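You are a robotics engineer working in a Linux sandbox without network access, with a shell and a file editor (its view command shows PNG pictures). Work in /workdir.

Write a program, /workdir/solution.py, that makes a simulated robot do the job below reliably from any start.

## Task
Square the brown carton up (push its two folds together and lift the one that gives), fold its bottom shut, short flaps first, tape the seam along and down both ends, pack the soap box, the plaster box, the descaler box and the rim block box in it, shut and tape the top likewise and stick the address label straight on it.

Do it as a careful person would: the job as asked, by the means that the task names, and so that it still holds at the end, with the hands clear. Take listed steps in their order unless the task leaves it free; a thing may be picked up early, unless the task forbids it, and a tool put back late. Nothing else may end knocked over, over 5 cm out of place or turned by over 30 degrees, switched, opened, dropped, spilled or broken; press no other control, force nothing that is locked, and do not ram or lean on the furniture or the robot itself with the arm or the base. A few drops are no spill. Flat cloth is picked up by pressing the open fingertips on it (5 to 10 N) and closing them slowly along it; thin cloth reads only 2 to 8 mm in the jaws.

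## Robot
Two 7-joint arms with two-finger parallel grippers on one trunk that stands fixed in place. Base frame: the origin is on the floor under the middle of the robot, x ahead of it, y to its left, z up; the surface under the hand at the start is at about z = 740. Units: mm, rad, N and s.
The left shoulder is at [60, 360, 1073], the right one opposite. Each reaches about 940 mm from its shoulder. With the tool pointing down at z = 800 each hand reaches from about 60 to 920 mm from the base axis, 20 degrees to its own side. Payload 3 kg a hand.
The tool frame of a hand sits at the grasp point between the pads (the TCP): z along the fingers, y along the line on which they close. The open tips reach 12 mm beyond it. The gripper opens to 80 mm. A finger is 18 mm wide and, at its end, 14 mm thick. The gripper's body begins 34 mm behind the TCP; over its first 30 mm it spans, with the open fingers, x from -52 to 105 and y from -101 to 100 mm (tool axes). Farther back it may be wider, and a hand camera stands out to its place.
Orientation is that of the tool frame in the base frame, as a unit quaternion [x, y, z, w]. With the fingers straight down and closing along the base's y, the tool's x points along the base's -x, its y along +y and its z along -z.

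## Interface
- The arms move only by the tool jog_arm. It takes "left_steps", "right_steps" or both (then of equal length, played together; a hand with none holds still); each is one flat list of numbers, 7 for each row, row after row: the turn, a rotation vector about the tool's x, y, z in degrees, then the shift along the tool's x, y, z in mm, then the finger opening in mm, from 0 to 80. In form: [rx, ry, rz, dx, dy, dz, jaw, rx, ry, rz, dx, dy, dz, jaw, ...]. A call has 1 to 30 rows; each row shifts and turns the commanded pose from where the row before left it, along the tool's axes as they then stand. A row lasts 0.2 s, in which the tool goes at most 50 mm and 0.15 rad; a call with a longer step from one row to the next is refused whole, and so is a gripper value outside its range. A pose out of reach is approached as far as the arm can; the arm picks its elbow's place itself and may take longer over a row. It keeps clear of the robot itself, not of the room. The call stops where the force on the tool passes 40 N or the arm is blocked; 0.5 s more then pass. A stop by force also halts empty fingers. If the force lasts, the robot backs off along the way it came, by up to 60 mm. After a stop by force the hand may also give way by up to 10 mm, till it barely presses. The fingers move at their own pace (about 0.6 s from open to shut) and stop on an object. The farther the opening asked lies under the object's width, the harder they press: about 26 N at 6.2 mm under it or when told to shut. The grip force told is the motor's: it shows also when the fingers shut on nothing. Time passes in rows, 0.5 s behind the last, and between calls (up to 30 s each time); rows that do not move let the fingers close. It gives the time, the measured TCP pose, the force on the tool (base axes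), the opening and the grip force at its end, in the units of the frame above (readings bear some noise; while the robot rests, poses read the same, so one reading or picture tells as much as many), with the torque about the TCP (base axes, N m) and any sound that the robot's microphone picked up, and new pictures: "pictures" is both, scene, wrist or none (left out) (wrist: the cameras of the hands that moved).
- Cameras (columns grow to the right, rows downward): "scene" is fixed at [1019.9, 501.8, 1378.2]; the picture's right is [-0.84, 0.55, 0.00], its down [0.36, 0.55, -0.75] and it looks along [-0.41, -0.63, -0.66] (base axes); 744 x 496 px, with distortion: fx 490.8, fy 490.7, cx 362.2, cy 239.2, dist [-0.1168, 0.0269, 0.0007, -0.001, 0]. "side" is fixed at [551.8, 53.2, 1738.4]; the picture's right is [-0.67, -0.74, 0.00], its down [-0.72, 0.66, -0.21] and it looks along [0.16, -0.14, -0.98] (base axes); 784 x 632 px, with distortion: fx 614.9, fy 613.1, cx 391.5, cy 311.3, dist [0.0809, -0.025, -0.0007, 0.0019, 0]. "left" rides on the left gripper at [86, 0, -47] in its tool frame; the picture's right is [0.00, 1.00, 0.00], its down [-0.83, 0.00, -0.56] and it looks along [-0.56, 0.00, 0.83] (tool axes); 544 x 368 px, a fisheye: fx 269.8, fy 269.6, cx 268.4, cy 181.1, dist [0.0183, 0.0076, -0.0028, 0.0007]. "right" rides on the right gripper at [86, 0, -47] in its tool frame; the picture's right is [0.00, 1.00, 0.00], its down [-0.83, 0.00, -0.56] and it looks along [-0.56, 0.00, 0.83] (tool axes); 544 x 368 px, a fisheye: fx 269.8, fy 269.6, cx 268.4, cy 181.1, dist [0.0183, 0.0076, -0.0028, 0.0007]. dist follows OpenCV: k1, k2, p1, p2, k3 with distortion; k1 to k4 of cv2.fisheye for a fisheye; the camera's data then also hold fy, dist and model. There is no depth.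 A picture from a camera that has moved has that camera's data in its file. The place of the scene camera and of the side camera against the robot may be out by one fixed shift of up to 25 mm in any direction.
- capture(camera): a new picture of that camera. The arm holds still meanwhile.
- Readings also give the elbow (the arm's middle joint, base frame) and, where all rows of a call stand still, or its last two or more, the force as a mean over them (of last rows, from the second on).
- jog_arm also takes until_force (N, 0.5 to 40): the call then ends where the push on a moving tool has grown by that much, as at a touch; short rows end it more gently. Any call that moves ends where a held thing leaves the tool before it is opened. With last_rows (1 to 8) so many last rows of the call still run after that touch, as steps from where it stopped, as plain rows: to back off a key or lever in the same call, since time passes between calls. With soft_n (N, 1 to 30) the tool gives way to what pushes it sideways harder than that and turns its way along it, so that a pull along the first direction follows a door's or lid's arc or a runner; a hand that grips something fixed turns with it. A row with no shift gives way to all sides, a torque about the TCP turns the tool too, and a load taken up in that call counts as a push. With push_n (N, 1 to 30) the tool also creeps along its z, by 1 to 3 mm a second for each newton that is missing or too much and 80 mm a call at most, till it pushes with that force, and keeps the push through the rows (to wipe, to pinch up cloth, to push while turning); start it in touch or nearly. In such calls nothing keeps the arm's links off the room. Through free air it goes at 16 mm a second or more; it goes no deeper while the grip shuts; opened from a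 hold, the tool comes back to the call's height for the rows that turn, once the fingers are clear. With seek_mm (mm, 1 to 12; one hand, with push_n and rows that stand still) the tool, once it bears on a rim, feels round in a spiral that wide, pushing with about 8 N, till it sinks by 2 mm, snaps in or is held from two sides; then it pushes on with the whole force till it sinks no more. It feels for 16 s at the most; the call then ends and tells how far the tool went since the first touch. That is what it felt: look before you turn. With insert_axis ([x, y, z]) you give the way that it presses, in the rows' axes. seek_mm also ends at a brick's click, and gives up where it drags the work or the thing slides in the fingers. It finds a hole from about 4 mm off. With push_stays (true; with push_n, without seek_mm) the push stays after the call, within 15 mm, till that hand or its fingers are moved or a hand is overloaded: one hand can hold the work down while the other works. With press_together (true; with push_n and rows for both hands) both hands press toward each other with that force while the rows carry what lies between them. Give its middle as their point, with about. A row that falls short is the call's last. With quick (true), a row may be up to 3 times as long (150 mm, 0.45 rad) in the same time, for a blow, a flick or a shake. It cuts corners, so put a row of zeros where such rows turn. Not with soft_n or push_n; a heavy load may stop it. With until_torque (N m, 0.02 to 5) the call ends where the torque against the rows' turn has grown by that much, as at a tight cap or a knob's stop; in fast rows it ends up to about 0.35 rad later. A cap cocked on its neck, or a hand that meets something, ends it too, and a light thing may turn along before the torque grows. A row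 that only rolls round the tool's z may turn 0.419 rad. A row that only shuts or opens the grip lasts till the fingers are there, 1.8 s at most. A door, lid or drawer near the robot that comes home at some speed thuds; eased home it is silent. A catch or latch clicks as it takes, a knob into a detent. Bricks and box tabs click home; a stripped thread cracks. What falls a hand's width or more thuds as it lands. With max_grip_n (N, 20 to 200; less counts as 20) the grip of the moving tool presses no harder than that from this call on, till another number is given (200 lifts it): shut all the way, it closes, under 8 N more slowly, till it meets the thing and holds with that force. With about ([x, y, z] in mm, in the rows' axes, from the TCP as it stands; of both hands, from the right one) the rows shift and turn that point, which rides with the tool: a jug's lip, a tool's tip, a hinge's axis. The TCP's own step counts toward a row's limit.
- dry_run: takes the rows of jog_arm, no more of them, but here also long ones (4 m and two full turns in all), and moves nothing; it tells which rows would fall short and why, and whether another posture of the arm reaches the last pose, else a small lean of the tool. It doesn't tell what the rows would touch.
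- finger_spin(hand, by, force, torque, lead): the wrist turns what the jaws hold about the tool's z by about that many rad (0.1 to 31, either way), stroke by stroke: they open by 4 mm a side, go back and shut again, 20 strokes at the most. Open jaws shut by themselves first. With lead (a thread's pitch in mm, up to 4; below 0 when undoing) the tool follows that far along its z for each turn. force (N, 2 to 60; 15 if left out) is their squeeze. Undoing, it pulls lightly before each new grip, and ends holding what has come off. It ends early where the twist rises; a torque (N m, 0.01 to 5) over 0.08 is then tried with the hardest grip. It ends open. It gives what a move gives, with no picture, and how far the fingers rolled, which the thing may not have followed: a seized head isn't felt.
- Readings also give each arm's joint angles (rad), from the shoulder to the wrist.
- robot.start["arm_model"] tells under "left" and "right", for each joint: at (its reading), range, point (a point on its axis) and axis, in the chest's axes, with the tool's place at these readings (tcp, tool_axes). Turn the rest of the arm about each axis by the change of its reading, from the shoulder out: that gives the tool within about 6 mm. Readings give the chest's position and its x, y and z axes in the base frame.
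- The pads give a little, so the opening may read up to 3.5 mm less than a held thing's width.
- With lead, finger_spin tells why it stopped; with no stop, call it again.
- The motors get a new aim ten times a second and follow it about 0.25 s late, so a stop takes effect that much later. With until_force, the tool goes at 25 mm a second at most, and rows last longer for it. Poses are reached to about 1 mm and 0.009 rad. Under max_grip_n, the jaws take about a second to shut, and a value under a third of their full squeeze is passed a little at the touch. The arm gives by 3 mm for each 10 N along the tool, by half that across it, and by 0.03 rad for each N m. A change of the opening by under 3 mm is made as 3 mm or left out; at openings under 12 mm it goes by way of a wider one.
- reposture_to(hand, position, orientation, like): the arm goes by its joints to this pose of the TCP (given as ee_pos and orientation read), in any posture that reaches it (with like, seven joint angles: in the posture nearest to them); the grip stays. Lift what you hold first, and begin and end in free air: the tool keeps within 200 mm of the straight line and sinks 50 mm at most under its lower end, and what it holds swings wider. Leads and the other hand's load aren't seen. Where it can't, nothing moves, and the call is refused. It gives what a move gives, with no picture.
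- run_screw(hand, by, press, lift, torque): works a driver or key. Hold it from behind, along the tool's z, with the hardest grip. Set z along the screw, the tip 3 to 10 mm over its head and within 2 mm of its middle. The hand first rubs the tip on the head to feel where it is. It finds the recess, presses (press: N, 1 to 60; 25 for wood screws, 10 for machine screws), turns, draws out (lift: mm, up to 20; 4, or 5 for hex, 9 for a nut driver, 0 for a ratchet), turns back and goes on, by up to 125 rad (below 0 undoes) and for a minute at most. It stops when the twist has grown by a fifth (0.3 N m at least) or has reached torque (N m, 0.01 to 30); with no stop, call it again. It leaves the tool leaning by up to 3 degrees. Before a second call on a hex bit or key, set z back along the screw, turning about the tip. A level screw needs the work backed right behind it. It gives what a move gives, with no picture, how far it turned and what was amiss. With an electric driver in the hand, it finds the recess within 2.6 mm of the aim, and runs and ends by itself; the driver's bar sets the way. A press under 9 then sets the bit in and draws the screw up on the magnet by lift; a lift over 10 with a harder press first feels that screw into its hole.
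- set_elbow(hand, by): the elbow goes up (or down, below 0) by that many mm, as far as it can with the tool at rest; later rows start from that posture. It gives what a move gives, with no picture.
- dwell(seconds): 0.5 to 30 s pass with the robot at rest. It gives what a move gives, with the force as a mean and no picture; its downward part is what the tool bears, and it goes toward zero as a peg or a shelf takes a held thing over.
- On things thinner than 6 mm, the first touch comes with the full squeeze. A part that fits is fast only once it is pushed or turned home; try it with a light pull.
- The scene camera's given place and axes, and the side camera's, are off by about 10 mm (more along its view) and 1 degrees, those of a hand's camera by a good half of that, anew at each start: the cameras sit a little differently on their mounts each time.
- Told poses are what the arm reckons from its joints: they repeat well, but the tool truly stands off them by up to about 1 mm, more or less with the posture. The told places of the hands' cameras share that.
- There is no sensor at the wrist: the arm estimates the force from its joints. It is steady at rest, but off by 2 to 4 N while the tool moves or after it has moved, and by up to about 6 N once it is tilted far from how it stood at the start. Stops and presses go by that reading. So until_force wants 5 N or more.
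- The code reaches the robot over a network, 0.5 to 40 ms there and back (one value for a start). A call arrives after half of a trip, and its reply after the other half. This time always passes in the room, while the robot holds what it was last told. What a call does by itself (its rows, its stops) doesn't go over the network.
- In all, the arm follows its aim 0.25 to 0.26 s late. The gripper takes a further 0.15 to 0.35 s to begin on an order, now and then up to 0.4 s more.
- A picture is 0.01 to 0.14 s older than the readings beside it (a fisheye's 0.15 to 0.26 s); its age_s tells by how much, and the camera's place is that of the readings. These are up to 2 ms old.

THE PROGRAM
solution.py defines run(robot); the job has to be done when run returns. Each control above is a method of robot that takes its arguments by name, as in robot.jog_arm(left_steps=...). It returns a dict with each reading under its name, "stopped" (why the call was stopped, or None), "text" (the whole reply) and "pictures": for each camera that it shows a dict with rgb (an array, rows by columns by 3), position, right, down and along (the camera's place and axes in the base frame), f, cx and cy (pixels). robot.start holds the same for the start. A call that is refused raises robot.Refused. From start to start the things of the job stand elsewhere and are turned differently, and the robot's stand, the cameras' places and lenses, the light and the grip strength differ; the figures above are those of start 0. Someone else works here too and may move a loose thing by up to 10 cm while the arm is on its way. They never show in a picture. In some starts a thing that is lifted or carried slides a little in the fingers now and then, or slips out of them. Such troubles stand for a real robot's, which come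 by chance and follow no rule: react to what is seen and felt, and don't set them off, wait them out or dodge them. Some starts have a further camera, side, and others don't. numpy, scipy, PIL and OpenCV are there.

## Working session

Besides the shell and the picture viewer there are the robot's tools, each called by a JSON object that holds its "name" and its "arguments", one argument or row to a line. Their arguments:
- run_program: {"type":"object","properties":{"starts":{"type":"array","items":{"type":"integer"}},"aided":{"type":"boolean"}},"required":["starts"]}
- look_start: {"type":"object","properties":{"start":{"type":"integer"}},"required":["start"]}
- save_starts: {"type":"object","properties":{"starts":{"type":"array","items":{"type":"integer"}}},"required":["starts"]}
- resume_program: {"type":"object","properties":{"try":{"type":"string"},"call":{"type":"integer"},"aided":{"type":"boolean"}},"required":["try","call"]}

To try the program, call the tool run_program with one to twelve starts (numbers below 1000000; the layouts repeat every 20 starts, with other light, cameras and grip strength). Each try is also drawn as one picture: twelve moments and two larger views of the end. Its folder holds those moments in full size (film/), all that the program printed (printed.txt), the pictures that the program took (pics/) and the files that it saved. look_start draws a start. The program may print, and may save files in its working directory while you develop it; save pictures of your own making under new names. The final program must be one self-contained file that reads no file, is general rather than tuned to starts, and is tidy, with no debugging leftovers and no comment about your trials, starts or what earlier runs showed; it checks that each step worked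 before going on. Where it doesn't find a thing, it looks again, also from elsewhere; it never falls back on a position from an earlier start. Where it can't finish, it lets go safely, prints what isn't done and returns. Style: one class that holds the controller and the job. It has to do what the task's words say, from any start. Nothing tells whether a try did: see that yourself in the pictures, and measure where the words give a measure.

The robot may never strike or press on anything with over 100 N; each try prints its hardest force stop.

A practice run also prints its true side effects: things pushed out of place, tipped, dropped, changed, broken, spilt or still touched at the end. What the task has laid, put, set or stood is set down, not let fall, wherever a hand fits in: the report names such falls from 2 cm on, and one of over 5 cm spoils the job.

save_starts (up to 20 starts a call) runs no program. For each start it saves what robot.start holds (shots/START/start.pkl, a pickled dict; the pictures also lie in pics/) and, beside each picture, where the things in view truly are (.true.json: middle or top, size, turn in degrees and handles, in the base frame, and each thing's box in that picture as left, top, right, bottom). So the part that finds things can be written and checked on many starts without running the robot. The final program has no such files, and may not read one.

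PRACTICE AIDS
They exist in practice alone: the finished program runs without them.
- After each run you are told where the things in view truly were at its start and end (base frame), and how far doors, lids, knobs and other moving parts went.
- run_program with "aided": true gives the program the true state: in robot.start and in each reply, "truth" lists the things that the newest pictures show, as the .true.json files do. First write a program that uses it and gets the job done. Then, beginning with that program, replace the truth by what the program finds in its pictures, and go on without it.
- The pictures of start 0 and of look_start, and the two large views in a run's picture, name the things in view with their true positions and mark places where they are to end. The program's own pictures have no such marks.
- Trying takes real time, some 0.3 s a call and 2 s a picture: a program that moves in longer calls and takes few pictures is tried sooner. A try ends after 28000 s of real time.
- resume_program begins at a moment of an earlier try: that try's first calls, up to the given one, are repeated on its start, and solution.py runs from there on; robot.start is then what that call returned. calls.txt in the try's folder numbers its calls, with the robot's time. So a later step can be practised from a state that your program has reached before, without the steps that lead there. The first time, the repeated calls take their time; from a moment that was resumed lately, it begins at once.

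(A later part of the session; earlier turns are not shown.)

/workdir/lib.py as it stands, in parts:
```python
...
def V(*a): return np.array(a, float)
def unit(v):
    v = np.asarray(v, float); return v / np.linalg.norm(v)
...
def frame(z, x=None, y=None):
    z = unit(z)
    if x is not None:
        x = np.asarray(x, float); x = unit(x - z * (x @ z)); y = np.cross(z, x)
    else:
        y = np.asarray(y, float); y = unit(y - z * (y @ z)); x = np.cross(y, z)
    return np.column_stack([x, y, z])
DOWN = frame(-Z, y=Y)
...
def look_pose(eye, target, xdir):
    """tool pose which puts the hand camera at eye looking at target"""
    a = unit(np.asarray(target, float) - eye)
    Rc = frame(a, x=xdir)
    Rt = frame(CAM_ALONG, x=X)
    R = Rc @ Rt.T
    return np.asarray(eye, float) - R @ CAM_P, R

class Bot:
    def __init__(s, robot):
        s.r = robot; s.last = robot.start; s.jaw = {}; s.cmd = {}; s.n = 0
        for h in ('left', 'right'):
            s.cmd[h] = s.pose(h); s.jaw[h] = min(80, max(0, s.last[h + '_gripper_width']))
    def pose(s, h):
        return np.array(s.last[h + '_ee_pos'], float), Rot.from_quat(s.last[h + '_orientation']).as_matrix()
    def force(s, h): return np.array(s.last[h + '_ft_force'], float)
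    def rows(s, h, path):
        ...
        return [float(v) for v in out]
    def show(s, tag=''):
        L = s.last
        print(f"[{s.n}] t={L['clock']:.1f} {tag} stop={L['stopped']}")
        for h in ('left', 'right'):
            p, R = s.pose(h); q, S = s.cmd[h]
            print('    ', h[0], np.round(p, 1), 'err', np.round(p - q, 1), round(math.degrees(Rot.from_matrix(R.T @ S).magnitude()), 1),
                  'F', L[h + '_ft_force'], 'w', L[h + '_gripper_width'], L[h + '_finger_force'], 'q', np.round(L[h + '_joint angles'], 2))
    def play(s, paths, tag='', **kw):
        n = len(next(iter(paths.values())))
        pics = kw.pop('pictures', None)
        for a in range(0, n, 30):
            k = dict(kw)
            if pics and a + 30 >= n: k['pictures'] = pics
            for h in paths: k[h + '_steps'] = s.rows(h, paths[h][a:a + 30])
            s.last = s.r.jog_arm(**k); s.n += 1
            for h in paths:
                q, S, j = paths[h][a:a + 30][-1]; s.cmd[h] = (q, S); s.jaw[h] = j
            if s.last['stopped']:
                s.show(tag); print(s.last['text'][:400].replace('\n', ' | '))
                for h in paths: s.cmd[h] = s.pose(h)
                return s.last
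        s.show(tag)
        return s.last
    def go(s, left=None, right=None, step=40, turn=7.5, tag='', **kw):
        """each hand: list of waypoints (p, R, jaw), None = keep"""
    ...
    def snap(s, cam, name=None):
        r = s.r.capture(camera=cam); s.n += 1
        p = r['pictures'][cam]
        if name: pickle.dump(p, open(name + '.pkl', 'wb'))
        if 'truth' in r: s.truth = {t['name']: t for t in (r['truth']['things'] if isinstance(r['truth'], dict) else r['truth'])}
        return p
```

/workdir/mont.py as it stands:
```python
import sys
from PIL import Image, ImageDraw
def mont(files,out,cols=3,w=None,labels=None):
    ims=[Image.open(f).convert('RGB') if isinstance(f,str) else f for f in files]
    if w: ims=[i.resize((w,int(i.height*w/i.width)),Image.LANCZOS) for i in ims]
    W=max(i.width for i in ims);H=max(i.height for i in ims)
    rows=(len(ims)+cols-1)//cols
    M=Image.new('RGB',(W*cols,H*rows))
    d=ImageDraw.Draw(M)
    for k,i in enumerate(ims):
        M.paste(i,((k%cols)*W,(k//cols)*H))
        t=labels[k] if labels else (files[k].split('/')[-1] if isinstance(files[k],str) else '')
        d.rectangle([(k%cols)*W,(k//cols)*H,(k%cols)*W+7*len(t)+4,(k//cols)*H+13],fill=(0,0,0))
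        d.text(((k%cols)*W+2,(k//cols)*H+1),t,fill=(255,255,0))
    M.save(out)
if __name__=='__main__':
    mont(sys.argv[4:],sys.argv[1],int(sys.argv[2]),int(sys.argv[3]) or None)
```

```bash
cd /workdir; ls -R runs | head -80; head -c 6000 runs/002_start8/printed.txt | cut -c1-1800; cat runs/002_start8/calls.txt | cut -c1-200
```

```text
runs:
002_start8

runs/002_start8:
calls.txt
film
film.png
gun0.pkl
gun1.pkl
gun2.pkl
gun3.pkl
gun4.pkl
lab0.pkl
lab1.pkl
lab2.pkl
pics
printed.txt
solution.py

runs/002_start8/film:
00_0s.png
01_0s.png
02_9s.png
03_9s.png
04_14s.png
05_14s.png
06_14s.png
07_14s.png
08_23s.png
09_23s.png
10_26s.png
11_26s.png

runs/002_start8/pics:
000_left.json
000_left.png
000_right.json
000_right.png
000_scene.json
000_scene.png
000_side.json
000_side.png
003_right.json
003_right.png
005_right.json
005_right.png
008_right.json
008_right.png
010_right.json
010_right.png
013_right.json
013_right.png
014_scene.json
014_scene.png
015_side.json
015_side.png
018_left.json
018_left.png
021_left.json
021_left.png
023_left.json
023_left.png
/workdir/runs/002_start8 ['Refused', 'start']
[{'name': 'brown carton', 'centre': [760.0, -165.0, 742.0], 'size': [240.0, 101.0, 4.0], 'yaw': -90.0, 'tilt': 0, 'foot_top_z': [740.0, 743.0]}, {'name': 'soap box', 'centre': [770.0, 40.0, 755.0], 'size': [85.0, 54.0, 30.0], 'yaw': -87.0, 'tilt': 0, 'foot_top_z': [740.0, 770.0]}, {'name': 'brown carton inside', 'top': [715.0, -165.0, 828.0], 'size': [228.0, 158.0], 'yaw': -90.0}, {'name': 'plaster box', 'centre': [770.0, 165.0, 753.0], 'size': [90.0, 52.0, 26.0], 'yaw': -94.0, 'tilt': 0, 'foot_top_z': [740.0, 766.0]}, {'name': 'descaler box', 'centre': [675.0, 40.0, 757.0], 'size': [80.0, 48.0, 34.0], 'yaw': -92.0, 'tilt': 0, 'foot_top_z': [740.0, 774.0]}, {'name': 'rim block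 box', 'centre': [675.0, 165.0, 756.0], 'size': [88.0, 50.0, 32.0], 'yaw': -85.0, 'tilt': 0, 'foot_top_z': [740.0, 772.0]}, {'name': 'address label', 'centre': [895.0, 70.0, 815.0], 'size': [76.0, 114.0, 0.0], 'yaw': -90.0, 'tilt': 0, 'foot_top_z': [814.0, 816.0]}, {'name': 'brown carton back bottom flap', 'centre': [666.0, -335.0, 752.0], 'handles': [[631.0, -374.0, 752.0]], 'moves': 'turns', 'axis': [0.0, -1.0, 0.0], 'pivot': [709.0, -335.0, 752.0], 'now': 0.0, 'shut_open': [90.0, 0.0]}, {'name': 'brown carton right bottom flap', 'centre': [670.0, -370.0, 745.0], 'handles': [[635.0, -343.0, 744.0]], 'moves': 'turns', 'axis': [0.0, 1.0, -0.03], 'pivot': [713.0, -370.0, 745.0], 'now': -0.0, 'shut_open': [90.0, 0.0]}, {'name': 'brown carton back wall', 'centre': [760.0, -335.0, 752.0], 'moves': 'turns', 'axis': [-1.0, 0.0, 0.0], 'pivot': [760.0, -455.0, 750.0], 'now': 178.0, 'shut_open': [90.0, 0.0]}, {'name': 'brown carton front bottom flap', 'centre': [666.0, -165.0, 742.0], 'handles': [[631.0, -126.0, 742.0]], 'moves': 'turns', 'axis': [0.0, 1.0, 0.0], 'pivot': [709.0, -165.0, 742.0], 'now': 0.0,
[1] t=1.8  stop=None
     l [ 569.1  167.8 1025.2] err [-0.2  0.2  0.1] 0.1 F [-0.9, 0.2, -0.9] w 79.9 0.1 q [ 0.27  0.04  0.09  2.14 -0.    0.96  0.36]
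     r [ 600.  -500.3 1000.8] err [ 0.  -0.3  0.8] 0.1 F [0.5, 0.6, 1.1] w 79.9 0.0 q [-0.14  0.11 -0.12  2.12  0.02  0.91 -0.27]
clock: 1.8
left_ee_pos: [569.1, 167.8, 1025.2]
left_orientation: [0.0, 1.0, 0.0, 0.001]
left_ft_force: [-0.9, 0.2, -0.9]
left_torque: [0.06, -0.12, -0.06]
left_gripper_width: 79.9
left_finger_force: 0.1
left_joint angles: [0.269, 0.038, 0.094, 2.145, -0.005, 0.956, 0.365]
left_elbow: [149.0, 328.0, 1385.9]
right_ee_pos: [600.0, -500.3, 1000.8]
right_orientation: [0.0, 1.0, 0.001, 0.0]
right_ft_force: [0.5, 0.6, 1.1]
right_torque: [-0.08, 0.2, -0.08]
right_gripper_width: 79.9
right_finger_force: 0.0
right_joint angles: [-0.141, 0.11, -0.115, 2.122, 0.019, 0.911, -0.269]
right_elbow: [173.8, -385.9, 1377.8]
right joints allow a turn about the tool's z of: [2.269, -3.316]
chest position: [-0.3, 0.2, 1072.9]
chest axes: [[1.0, 0.0, 0.0001], [0.0, 1.0, -0.0002], [-0.0001, 0.0002, 1.0]]
['stopped', 'text', 'clock', 'left_ee_pos', 'left_orientation', 'left_ft_force', 'left_torque', 'left_gripper_width', 'left_finger_force', 'left_joint angles', 'left_elbow', 'right_ee_pos', 'right_orientation', 'right_ft_force', 'right_torque', 'right_gripper_width', 'right_finger_force', 'right_joint angles', 'right_elbow', "right joints allow a turn about the tool's z of", 'chest position', 'chest axes', 'truth', 'pictures']
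[2] t=3.7 look0 stop=None
     l [ 569.4  167.5 1025.1] err [ 0.1 -0.1  0. ] 0.0 F [-0.3, 1.4, -1.1] w 79.9 0.0 q [ 0.27  0.04  0.09  2.14 -0.    0.96  0.36]
     r [ 742.1 -581.8  974.9] err [-34.4  18.2   5. ] 5.2 F [0.2, 0.4, -0.1] w 79.9 0.0 q [-0.23  1.04 -0.13  0.65 -0.    1.8  -0.32]
[4] t=4.5 look1 stop=None
     l [ 569.4  167.5 1025.3] err [ 0.1 -0.1  0.2] 0.1 F [0.2, 1.1, -1.3] w 79.9 0.0 q [ 0.27  0.04  0.09  2.14 -0.    0.96  0.36]
     r [ 746.1 -580.7  956.2] err [-47.4  19.3  78.3] 6.8 F [-0.2, 0.3, 2.1] w 79.9 0.0 q [-0.24  1.11 -0.13  0.58  0.    1.82 -0.32]
[6] t=8.6 look2 stop=None
     l [ 569.2  167.6 1025.1] err [-0.1  0.   0. ] 0.0 F [-0.6, 2.8, 0.6] w 79.9 0.0 q [ 0.27  0.04  0.09  2.14 -0.    0.96  0.36]
     r [ 571.4 -518.5  909.2] err [-44.   19.2  56.9] 6.7 F [0.6, -1.8, -0.3] w 79.9 0.0 q [ 0.4   0.28 -0.54  2.58 -2.61  1.11  0.66]
[8] t=11.0 look3 stop=None
     l [ 569.3  167.6 1025.2] err [0.  0.  0.1] 0.1 F [-0.5, 2.0, -0.2] w 79.9 0.0 q [ 0.27  0.04  0.09  2.14 -0.    0.96  0.36]
     r [ 691.5 -431.9  887.3] err [-39.5  19.6  70.2] 6.7 F [0.6, -1.3, -0.6] w 79.9 0.1 q [ 0.52  0.8  -0.36  1.84 -1.45  1.38 -0.7 ]
[10] t=14.3 look4 stop=None
     l [ 569.1  167.2 1025.2] err [-0.2 -0.4  0.1] 0.0 F [-0.4, 1.0, -0.4] w 79.9 0.1 q [ 0.27  0.04  0.09  2.14 -0.    0.96  0.36]
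     r [ 680.5 -542.5  888.5] err [-24.8 190.9  67.1] 82.5 F [-0.2, -0.5, -0.3] w 79.9 0.0 q [ 0.82  0.91 -1.03  2.18 -2.86  0.8   0.65]
[14] t=15.2  stop=None
     l [ 569.3  168.2 1024.9] err [ 0.   0.6 -0.2] 0.0 F [-1.3, 1.8, -2.0] w 79.9 0.1 q [ 0.27  0.04  0.09  2.14 -0.    0.96  0.36]
     r [ 681.6 -541.   889. ] err
1 1.8 s jog_arm
2 3.7 s jog_arm
3 3.7 s capture
4 4.5 s jog_arm
5 4.5 s capture
6 8.6 s jog_arm
7 8.7 s capture
8 11.0 s jog_arm
9 11.0 s capture
10 14.3 s jog_arm
11 14.3 s capture
12 14.4 s capture
13 14.4 s capture
14 15.2 s jog_arm
15 17.6 s jog_arm
16 17.6 s capture
17 23.1 s jog_arm
18 23.2 s capture
19 25.5 s jog_arm
20 25.6 s capture
```

```bash
cd /workdir; python3 mont.py v/a.png 2 900 runs/002_start8/pics/{003,005,008,010}_right.png; python3 mont.py v/b.png 2 900 runs/002_start8/pics/{018,021,023}_left.png runs/002_start8/pics/014_scene.png; grep -o '{"name": "red tape gun[^}]*}' -rh shots runs | sort | uniq | head -30
```

```text
(no output)
```

View /workdir/v/a.png

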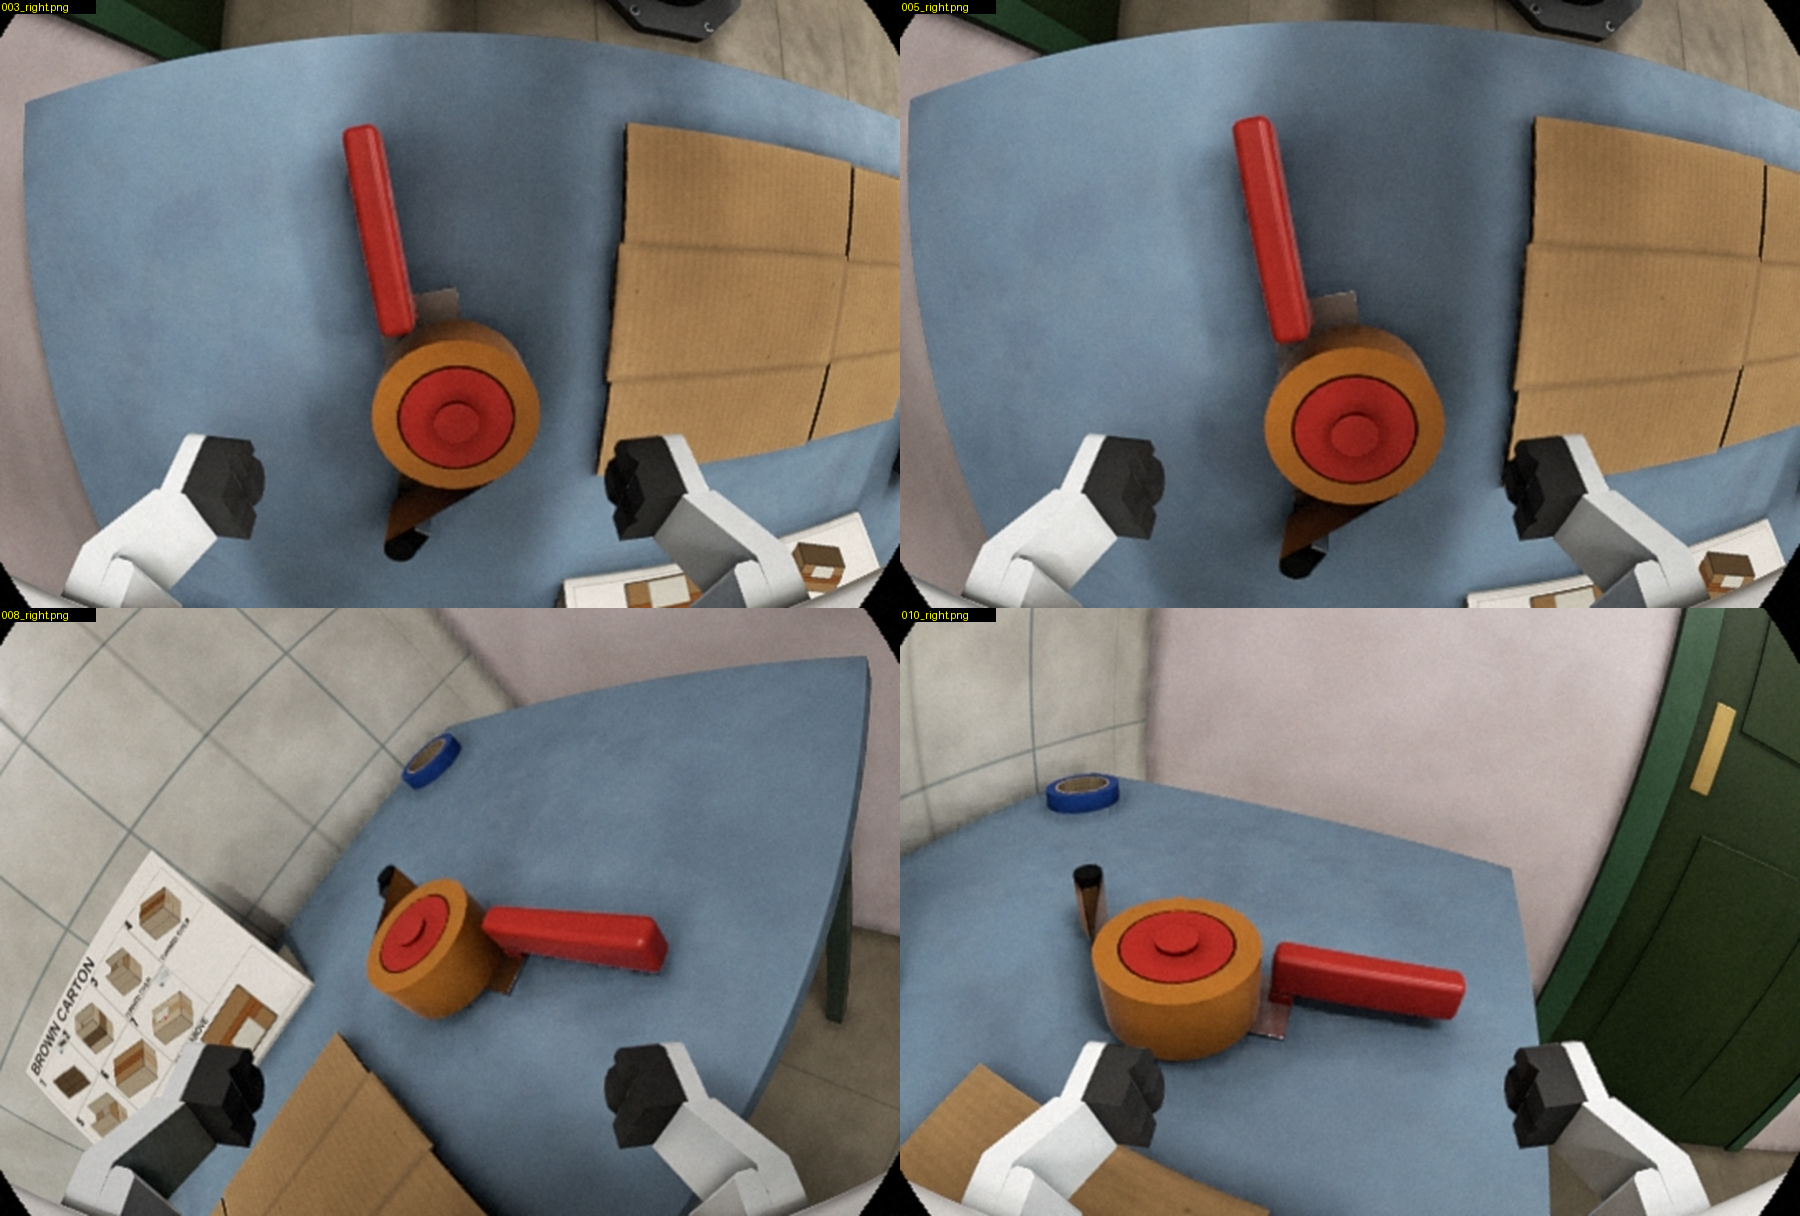

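View /workdir/v/b.png

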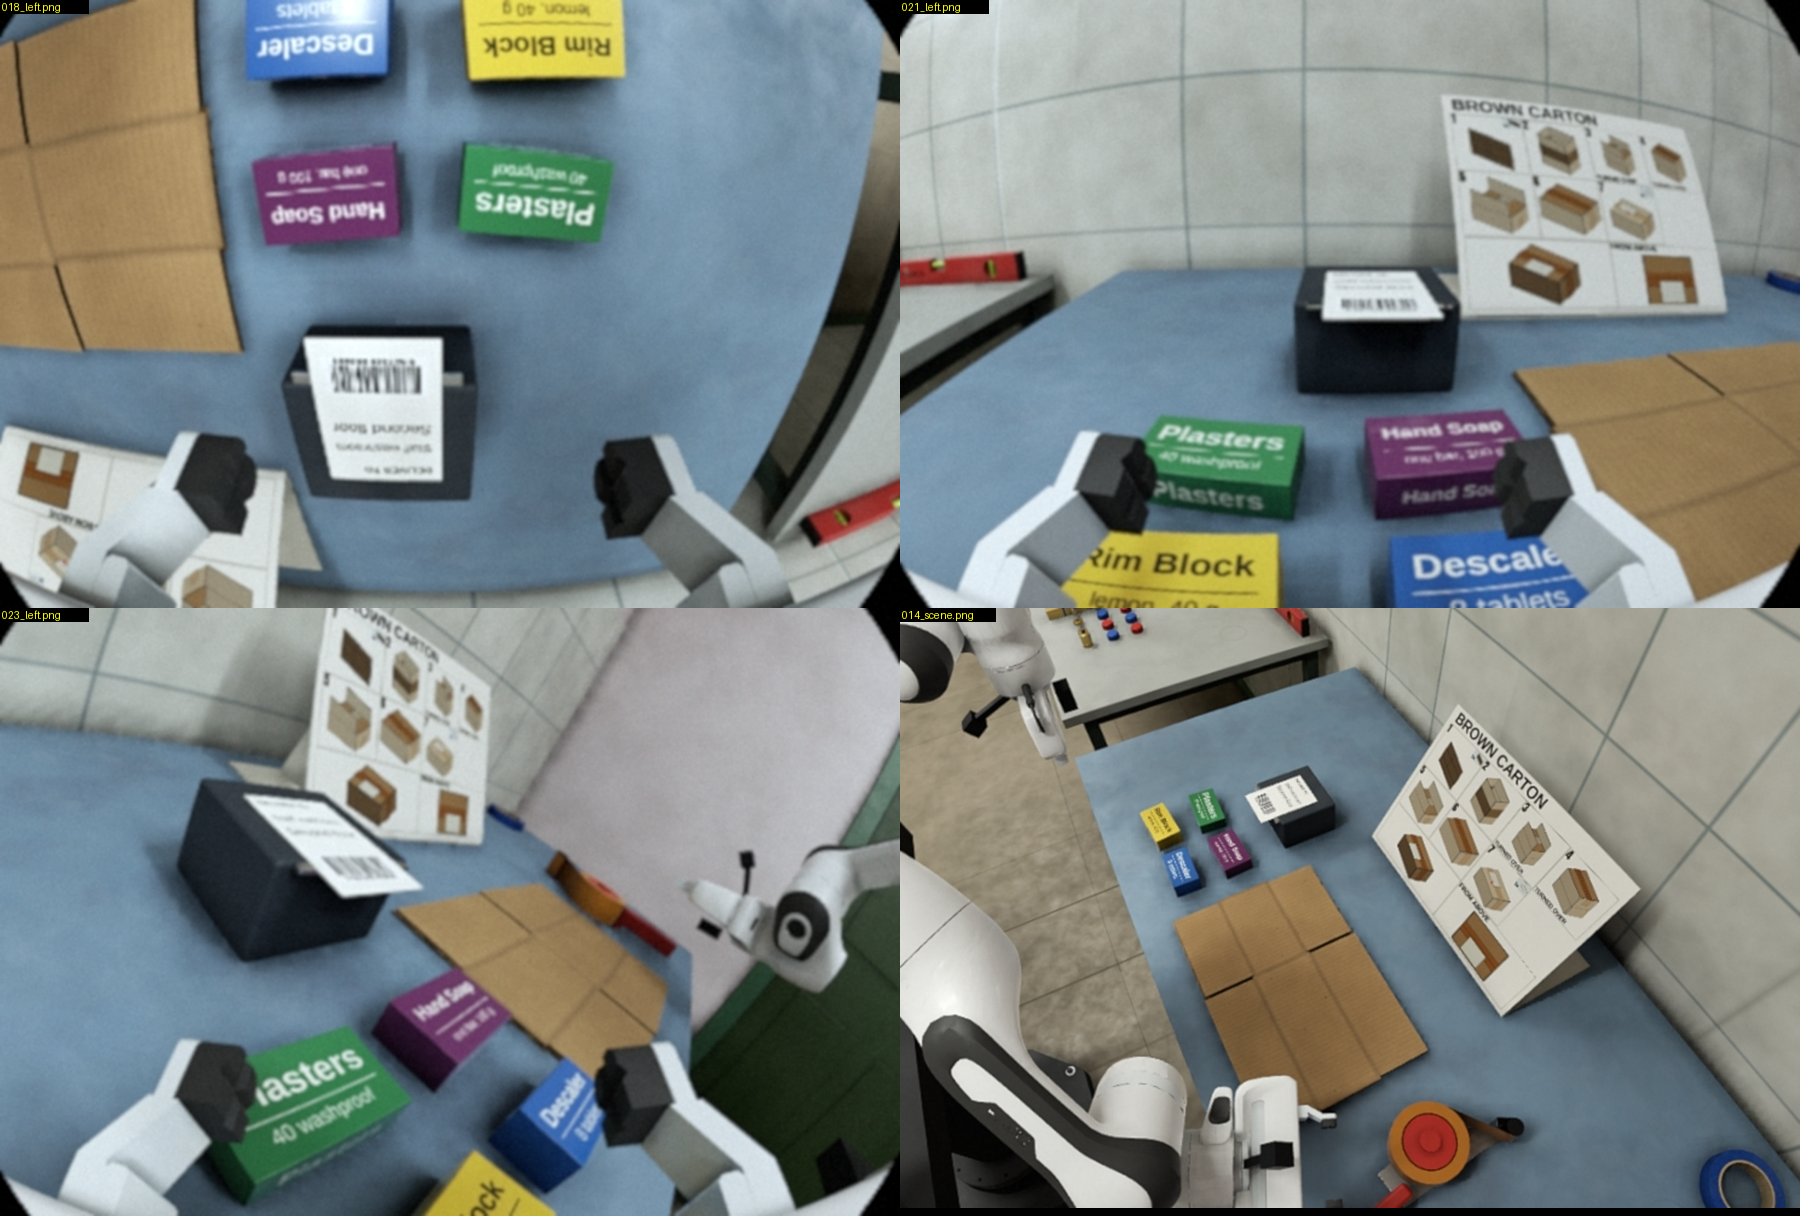

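```bash
cd /workdir; cat > cam.py <<'E'
class Cam:
    def __init__(s, p):
        s.p = p; s.o = np.array(p['position'], float)
        M = np.column_stack([p['right'], p['down'], p['along']]); u, _, vt = np.linalg.svd(M); s.R = u @ vt
        s.K = np.array([[p['f'], 0, p['cx']], [0, p.get('fy', p['f']), p['cy']], [0, 0, 1.]])
        s.d = np.array(p.get('dist', [0] * 5), float); s.fish = p.get('model') == 'fisheye'; s.rgb = p.get('rgb')
    def project(s, P):
        P = np.asarray(P, float); c = (P.reshape(-1, 3) - s.o) @ s.R
        if s.fish:
            r = np.hypot(c[:, 0], c[:, 1]) + 1e-9; t = np.arctan2(r, c[:, 2]); k = s.d
            xy = c[:, :2] * (t * (1 + k[0] * t**2 + k[1] * t**4 + k[2] * t**6 + k[3] * t**8) / r)[:, None]
            xy[t > 1.5] = 99
        else:
            x, y = (c[:, :2] / np.maximum(c[:, 2:], 1e-6)).T; r2 = x * x + y * y; k = s.d
            g = 1 + k[0] * r2 + k[1] * r2**2 + k[4] * r2**3
            xy = np.column_stack([x * g + 2 * k[2] * x * y + k[3] * (r2 + 2 * x * x), y * g + k[2] * (r2 + 2 * y * y) + 2 * k[3] * x * y])
            xy[r2 > 2.0] = 99
        return (xy * [s.K[0, 0], s.K[1, 1]] + s.K[:2, 2]).reshape(P.shape[:-1] + (2,))
    def ray(s, uv):
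        uv = np.asarray(uv, float); a = uv.reshape(-1, 1, 2)
        n = (cv2.fisheye.undistortPoints(a, s.K, s.d[:4]) if s.fish else cv2.undistortPoints(a, s.K, s.d)).reshape(-1, 2)
        d = np.column_stack([n, np.ones(len(n))]) @ s.R.T
        return (d / np.linalg.norm(d, axis=1, keepdims=True)).reshape(uv.shape[:-1] + (3,))
    def at_z(s, uv, z):
        d = s.ray(uv); return s.o + d * ((z - s.o[2]) / d[..., 2:])
    def ortho(s, o, u, v, nu, nv, res):
        g = np.asarray(o, float) + (np.arange(nu)[None, :, None] * res) * u + (np.arange(nv)[:, None, None] * res) * v
        m = s.project(g).astype(np.float32)
        return cv2.remap(s.rgb, m[..., 0], m[..., 1], cv2.INTER_LINEAR)
E
cat > kin.py <<'E'
SHOULDER = {'left': V(60, 360, 1073), 'right': V(60, -360, 1073)}
class Arm:
    def __init__(s, m, chest=V(0, 0, 1073)):
        s.at = np.array(m['at']); s.lo, s.hi = np.array(m['range']).T
        s.pt = np.array(m['point']) + chest; s.ax = np.array([unit(a) for a in m['axis']])
        s.tcp = np.array(m['tcp']) + chest
        u, _, vt = np.linalg.svd(np.array(m['tool_axes']).T); s.R0 = u @ vt
        s.K = np.array([np.cross(np.eye(3), a) for a in s.ax]); s.K2 = s.K @ s.K
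    def fk(s, q):
        d = np.asarray(q) - s.at
        Rs = np.eye(3) + np.sin(d)[:, None, None] * s.K + (1 - np.cos(d))[:, None, None] * s.K2
        R = np.eye(3); t = np.zeros(3); P = np.empty((7, 3)); A = np.empty((7, 3))
        for i in range(7):
            P[i] = R @ s.pt[i] + t; A[i] = R @ s.ax[i]
            R = R @ Rs[i]; t = P[i] - R @ s.pt[i]
        return R @ s.tcp + t, R @ s.R0, P, A
    def ik(s, p, R, q, it=60, rest=None, gain=0.1, margin=0.03):
        q = np.array(q, float)
        for k in range(it):
            c, S, P, A = s.fk(q)
            e = np.r_[(p - c) / 300, cv2.Rodrigues(R @ S.T)[0].ravel()]
            J = np.vstack([np.cross(A, c - P).T / 300, A.T])
            n = np.linalg.norm(e)
            if n < 1e-4 and (rest is None or k > 25): break
            if n > 0.3: e *= 0.3 / n
            Ji = J.T @ np.linalg.inv(J @ J.T + 1e-3 * np.eye(6))
            dq = Ji @ e
            if rest is not None and k <= 20:
                nv = np.linalg.svd(J)[2][-1]; dq += nv * (nv @ (gain * rest(q)))
            q = np.clip(q + dq, s.lo + margin, s.hi - margin)
        c, S, P, A = s.fk(q)
        return q, np.linalg.norm(p - c) + 300 * np.linalg.norm(cv2.Rodrigues(R @ S.T)[0])
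    def margin(s, q): return float(np.min(np.minimum(q - s.lo, s.hi - q)))
E
cat > off.py <<'E'
import json, glob, sys
from PIL import Image, ImageDraw
from mont import mont
for f in ('lib.py','cam.py','kin.py'): exec(open('/workdir/'+f).read())
np.set_printoptions(precision=2, suppress=True, linewidth=160)
def load(png):
    p=json.load(open(png[:-4]+'.json')); p['rgb']=np.array(Image.open(png).convert('RGB')); return Cam(p)
S8=pickle.load(open('/workdir/shots/8/start.pkl','rb'))
ARM={h:Arm(S8['arm_model'][h]) for h in ('left','right')}
def grid(c,z,x0,x1,y0,y1,res=0.5,step=20):
    """top view, +x up, +y left"""
    im=Image.fromarray(c.ortho(V(x1,y1,z),-Y,-X,int((y1-y0)/res),int((x1-x0)/res),res)); d=ImageDraw.Draw(im,'RGBA')
    for x in range(int(math.ceil(x0/step)*step),int(x1),step):
        d.line([(0,(x1-x)/res),(im.width,(x1-x)/res)],fill=(255,255,255,60)); d.text((0,(x1-x)/res),str(x),fill=(255,255,0))
    for y in range(int(math.ceil(y0/step)*step),int(y1),step):
        d.line([((y1-y)/res,0),((y1-y)/res,im.height)],fill=(255,255,255,60)); d.text(((y1-y)/res,14),str(y),fill=(255,255,0))
    return im
E
python3 - <<'E'
from off import *
A=ARM['right']
print(A.fk([0.52,0.8,-0.36,1.84,-1.45,1.38,-0.7])[0], '691.5 -431.9  887.3')
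print(ARM['left'].fk([-0.62,1.47,0.95,2.15,2.61,1.74,-1.02])[0], '644.7 103.1 845.9')
c=load('runs/002_start8/pics/005_right.png')
s=load('shots/8/pics/000_side.png')
mont([grid(c,790,620,940,-700,-480,0.4),grid(s,740,500,1300,-900,450,1.0,50)],'v/a.png',2,None,['',''])
a=Image.open('v/a.png'); b=Image.new('RGB',(1900,800)); b.paste(a.crop((0,0,550,800)),(0,0)); b.paste(a.crop((1350,0,2700,800)),(550,0)); b.save('v/a.png')
E
```

```text
[ 691.97 -437.32  889.91] 691.5 -431.9  887.3
[646.52 104.   848.71] 644.7 103.1 845.9
```

View /workdir/v/a.png

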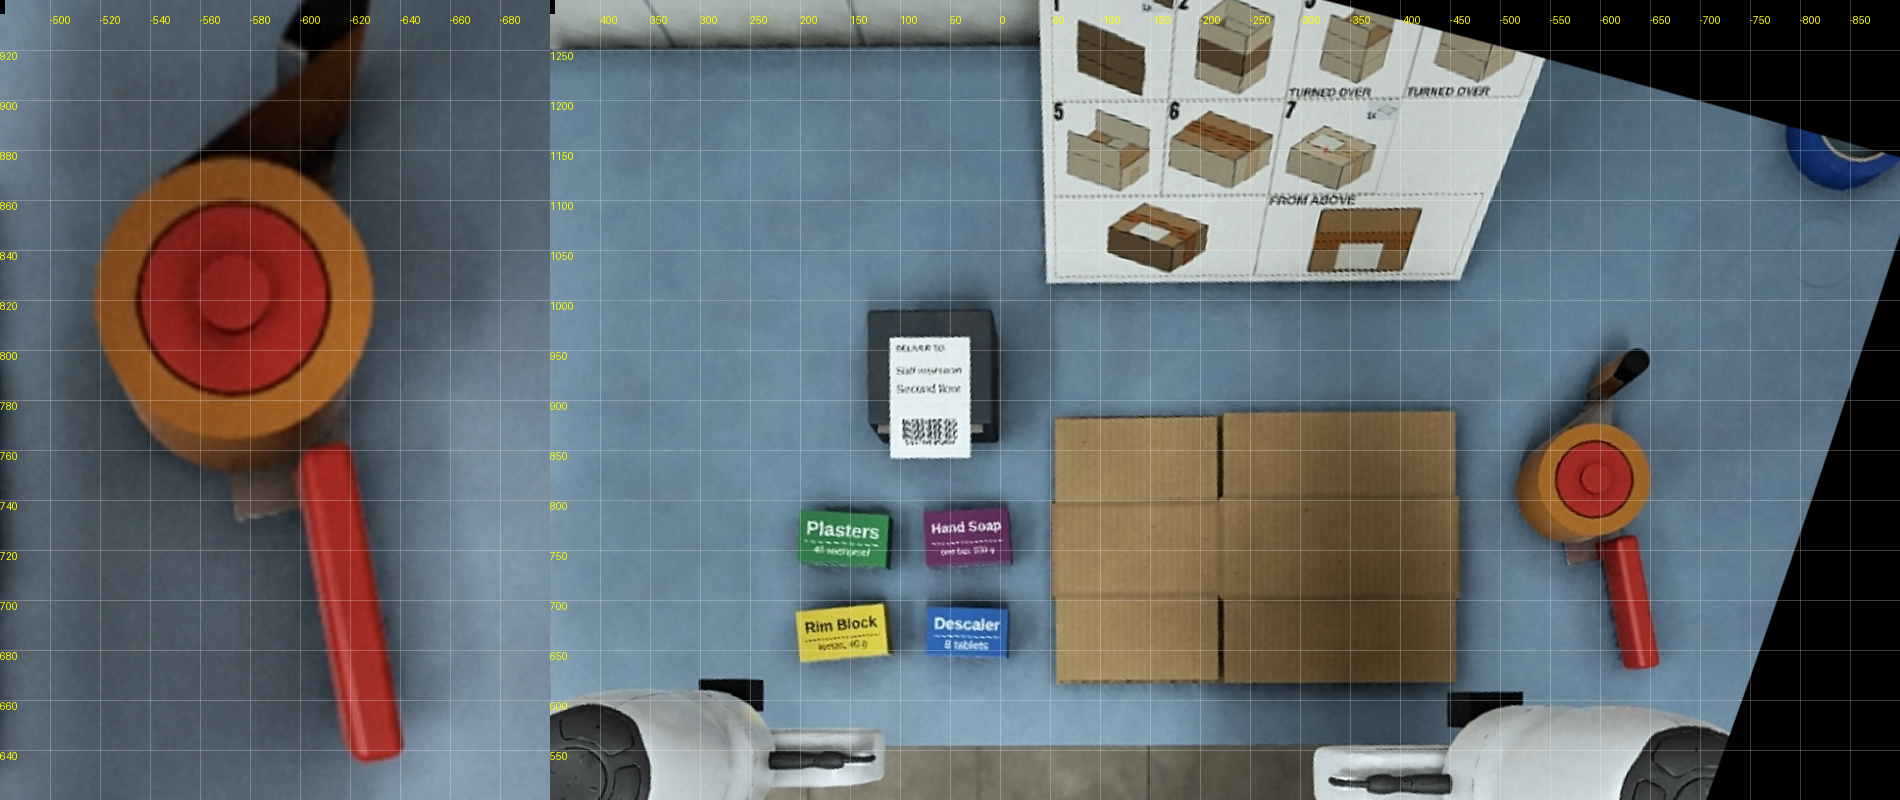

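```bash
cd /workdir; python3 - <<'E'
s=open('lib.py').read()
s=s.replace("class Bot:","""_log = None
def log(*a):
    global _log
    if _log is None: _log = open('log.txt', 'w')
    print(*a, file=_log, flush=True)
class Bot:""").replace("print(f\"[{s.n}]","log(f\"[{s.n}]").replace("            print('    ', h[0]","            log('    ', h[0]").replace("print(s.last['text'][:400]","log(s.last['text'][:400]")
s=s.replace("for h in ('left', 'right'):\n            p, R = s.pose(h); q","for h in hands:\n            p, R = s.pose(h); q").replace("def show(s, tag='')","def show(s, tag='', hands=('left', 'right'))").replace("s.show(tag)","s.show(tag, paths)")
s=s.replace("'F', L[h + '_ft_force'],","'F', L[h + '_ft_force'], 'T', L[h + '_torque'],")
s=s.replace("""        s.show(tag, paths)
        return s.last
""","""        s.show(tag, paths)
        extra = [l for l in s.last['text'].split('\\n') if not l.startswith(('clock', 'left', 'right', 'chest', 'truth'))]
        if extra: log('     !', ' | '.join(extra)[:500])
        for h in paths:
            if np.linalg.norm(s.pose(h)[0] - s.cmd[h][0]) > 12: s.cmd[h] = s.pose(h); log('     resync', h)
        return s.last
""")
s+='''    def tr(s):
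        t = s.last.get('truth') or []
        return {a['name'].replace('brown carton ', '').replace('brown ', ''): a for a in t}
    def angles(s, tag=''):
        T = s.tr()
        log('     TR', tag, {n.replace(' flap', '').replace('bottom', 'B').replace('top', 'T'): a['now'] for n, a in T.items() if 'now' in a}, [(n, T[n].get('centre', T[n].get('top')), T[n].get('yaw'), T[n].get('tilt')) for n in ('carton', 'inside', 'red tape gun') if n in T])
'''
s=s.replace("        if 'truth' in r: s.truth = {t['name']: t for t in (r['truth']['things'] if isinstance(r['truth'], dict) else r['truth'])}\n","        if 'truth' in r: s.last['truth'] = r['truth']\n")
open('lib.py','w').write(s)
E
cat > mk.sh <<'E'
#!/bin/bash
cd /workdir; cat lib.py cam.py kin.py "$@" > solution.py; python3 -c "import ast;ast.parse(open('solution.py').read())"
E
chmod +x mk.sh
cat > e2.py <<'E'
def run(robot):
    b = Bot(robot)
    b.go(right=[(V(600,-510,900),DOWN,0),(V(600,-510,765),DOWN,0)])
    b.go(right=(V(600,-510,740),DOWN,0),step=3,until_force=8,tag='touch')
    p=b.cmd['right'][0]
    b.go(right=(p-3*Z,DOWN,0),tag='3 more')
    for i in range(3): b.go(right=[(None,None,0)]*3,tag='still')
    b.go(right=(V(600,-510,900),DOWN,60),tag='up')
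    d=unit([125,20,0]); R=frame(-Z,x=-d); g=V(637,-630,0)+75*d
    b.go(right=(g+860*Z,R,60)); b.snap('right'); log(b.tr().get('red tape gun'))
    b.go(right=(g+765*Z,R,60),step=15)
    b.go(right=[(None,None,0)]*6,tag='grip',pictures='wrist'); log(b.tr().get('red tape gun'))
    b.go(right=(g+900*Z,R,0),step=15,tag='lift',pictures='wrist'); log(b.tr().get('red tape gun'))
    R2=frame(-Z,x=-Y)
    b.go(left=(V(450,330,1100),DOWN),right=(V(560,-250,930),R2,0),tag='show')
    b.snap('side'); log(b.tr().get('red tape gun'))
    N=V(560,-20,920)
    for i,(eye,xd) in enumerate([(N+V(0,30,150),Y),(N+V(0,140,70),Z),(N+V(-100,110,50),Z),(N+V(100,110,50),Z)]):
        p,R=look_pose(eye,N,-np.array(xd) if i else -xd)
        b.go(left=(p,R),tag=f'look{i}')
        b.snap('left')
E
python3 - <<'E'
from off import *
N=V(560,-20,920)
for eye,xd in [(N+V(0,30,150),-Y),(N+V(0,30,150),Y),(N+V(0,30,150),-X),(N+V(0,140,70),-Z),(N+V(0,140,70),Z),(N+V(-100,110,50),-Z),(N+V(100,110,50),-Z)]:
    p,R=look_pose(eye,N,xd)
    q,e=ARM['left'].ik(p,R,ARM['left'].at)
    print(p,R[:,2],q,round(e,1))
E
```

```text
[560.    36.61 975.68] [ 0.   -0.71 -0.7 ] [0.28 0.19 0.18 2.19 1.15 0.74 1.13] 0.0
[560.   -50.84 993.17] [ 0.    0.39 -0.92] [ 0.53  0.57  0.32  1.46 -0.44  1.46 -0.63] 0.0
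[604.59  -7.12 984.42] [-0.56 -0.16 -0.81] [0.33 0.75 0.2  1.2  0.3  1.66 0.41] 0.0
[560.    22.   990.85] [ 0.   -0.49 -0.87] [ 0.27  0.18  0.26  2.14  0.66  0.67 -1.54] 0.0
[560.    61.88 911.09] [ 0.   -0.99  0.13] [-0.04  0.62  0.22  2.13  1.7   1.52  0.38] 0.0
[525.21  18.27 984.44] [ 0.41 -0.45 -0.8 ] [ 0.24  0.11  0.51  2.4   0.99  0.01 -1.08] 0.0
[594.79  18.27 984.44] [-0.41 -0.45 -0.8 ] [ 0.16  0.49  0.29  1.68  0.51  1.25 -2.1 ] 0.0
```

```bash
cd /workdir; python3 - <<'E'
s=open('e2.py').read()
s=s[:s.index("    for i,(eye,xd)")]+"""    for i,(eye,xd) in enumerate([(N+V(0,30,160),-Y),(N+V(0,150,70),Z),(N+V(-110,110,50),Z),(N+V(110,110,50),Z)]):
        p,R=look_pose(eye,N,xd)
        if i==1: b.go(left=(V(560,150,1050),frame(-Z,x=X*-1)))
        b.go(left=(p,R),tag=f'look{i}')
        b.snap('left')
"""
open('e2.py','w').write(s)
E
./mk.sh e2.py
```

```text
(no output)
```

{"name": "run_program", "arguments": {
  "starts": [8],
  "aided": true
}}

```text
start 8: the program ran to its end; ended at 37 s after 23 calls; force stops 0; side effects: supplies gun is still touched; picture: runs/003_start8/film.png
truly, at the start (base frame, mm): brown carton middle [760.0, -165.0, 742.0], turned -90.0 degrees; soap box middle [770.0, 40.0, 755.0], turned -87.0 degrees; brown carton inside top [715.0, -165.0, 828.0], turned -90.0 degrees; plaster box middle [770.0, 165.0, 753.0], turned -94.0 degrees; descaler box middle [675.0, 40.0, 757.0], turned -92.0 degrees; rim block box middle [675.0, 165.0, 756.0], turned -85.0 degrees; address label middle [895.0, 70.0, 815.0], turned -90.0 degrees; brown carton back bottom flap middle [666.0, -335.0, 752.0], turned to 0.0 degrees (shut 90.0, open 0.0); brown carton right bottom flap middle [670.0, -370.0, 745.0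], turned to -0.0 degrees (shut 90.0, open 0.0); brown carton back wall middle [760.0, -335.0, 752.0], turned to 178.0 degrees (shut 90.0, open 0.0); brown carton front bottom flap middle [666.0, -165.0, 742.0], turned to 0.0 degrees (shut 90.0, open 0.0); brown carton right wall middle [760.0, -370.0, 745.0], turned to 2.0 degrees (shut 90.0, open 0.0); brown carton left bottom flap middle [670.0, -130.0, 749.0], turned to 0.0 degrees (shut 90.0, open 0.0); brown carton left wall middle [760.0, -130.0, 749.0], turned to 2.0 degrees (shut 90.0, open 0.0); label feeder middle [921.0, 70.0, 777.0], turned -90.0 degrees; brown carton back top flap middle [854.0, -335.0, 752.0], turned to 0.0 degrees (shut 90.0, open 0.0)
truly, at the end (base frame, mm): soap box middle [770.0, 40.0, 755.0], turned -87.0 degrees; brown carton inside top [715.0, -165.0, 828.0], turned -90.0 degrees; plaster box middle [770.0, 165.0, 753.0], turned -94.0 degrees; descaler box middle [675.0, 40.0, 757.0], turned -92.0 degrees; rim block box middle [675.0, 165.0, 756.0], turned -85.0 degrees; address label middle [895.0, 70.0, 815.0], turned -90.0 degrees; red tape gun middle [545.0, -181.0, 890.0], turned 90.0 degrees; brown carton back bottom flap middle [666.0, -335.0, 752.0], turned to 0.0 degrees (shut 90.0, open 0.0); brown carton front bottom flap middle [666.0, -165.0, 742.0], turned to 0.0 degrees (shut 90.0, open 0.0); brown carton left bottom flap middle [670.0, -130.0, 749.0], turned to 0.0 degrees (shut 90.0, open 0.0); brown carton right bottom flap middle [670.0, -370.0, 745.0], turned to -0.0 degrees (shut 90.0, open 0.0); brown carton left wall middle [760.0, -130.0, 749.0], turned to 2.0 degrees (shut 90.0, open 0.0); brown carton back wall middle [760.0, -335.0, 752.0], turned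 to 178.0 degrees (shut 90.0, open 0.0); brown carton right wall middle [760.0, -370.0, 745.0], turned to 2.0 degrees (shut 90.0, open 0.0); brown carton left top flap middle [850.0, -130.0, 749.0], turned to 0.0 degrees (shut 90.0, open 0.0); label feeder middle [921.0, 70.0, 777.0], turned -90.0 degrees
truly, parts that move: brown carton back bottom flap turns from 90 (shut) to 0 (open) degrees: 0 at the start, 0 to 0 on the way, 0 at the end; brown carton right bottom flap turns from 90 (shut) to 0 (open) degrees: -0 at the start, -0 to -0 on the way, -0 at the end; brown carton back wall turns from 90 (shut) to 0 (open) degrees: 178 at the start, 178 to 178 on the way, 178 at the end; brown carton front bottom flap turns from 90 (shut) to 0 (open) degrees: 0 at the start, 0 to 0 on the way, 0 at the end; brown carton right wall turns from 90 (shut) to 0 (open) degrees: 2 at the start, 2 to 2 on the way, 2 at the end; brown carton left bottom flap turns from 90 (shut) to 0 (open) degrees: 0 at the start, 0 to 0 on the way, 0 at the end; brown carton left wall turns from 90 (shut) to 0 (open) degrees: 2 at the start, 2 to 2 on the way, 2 at the end; brown carton back top flap turns from 90 (shut) to 0 (open) degrees: 0 at the start, 0 to 0 on the way, 0 at the end
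```

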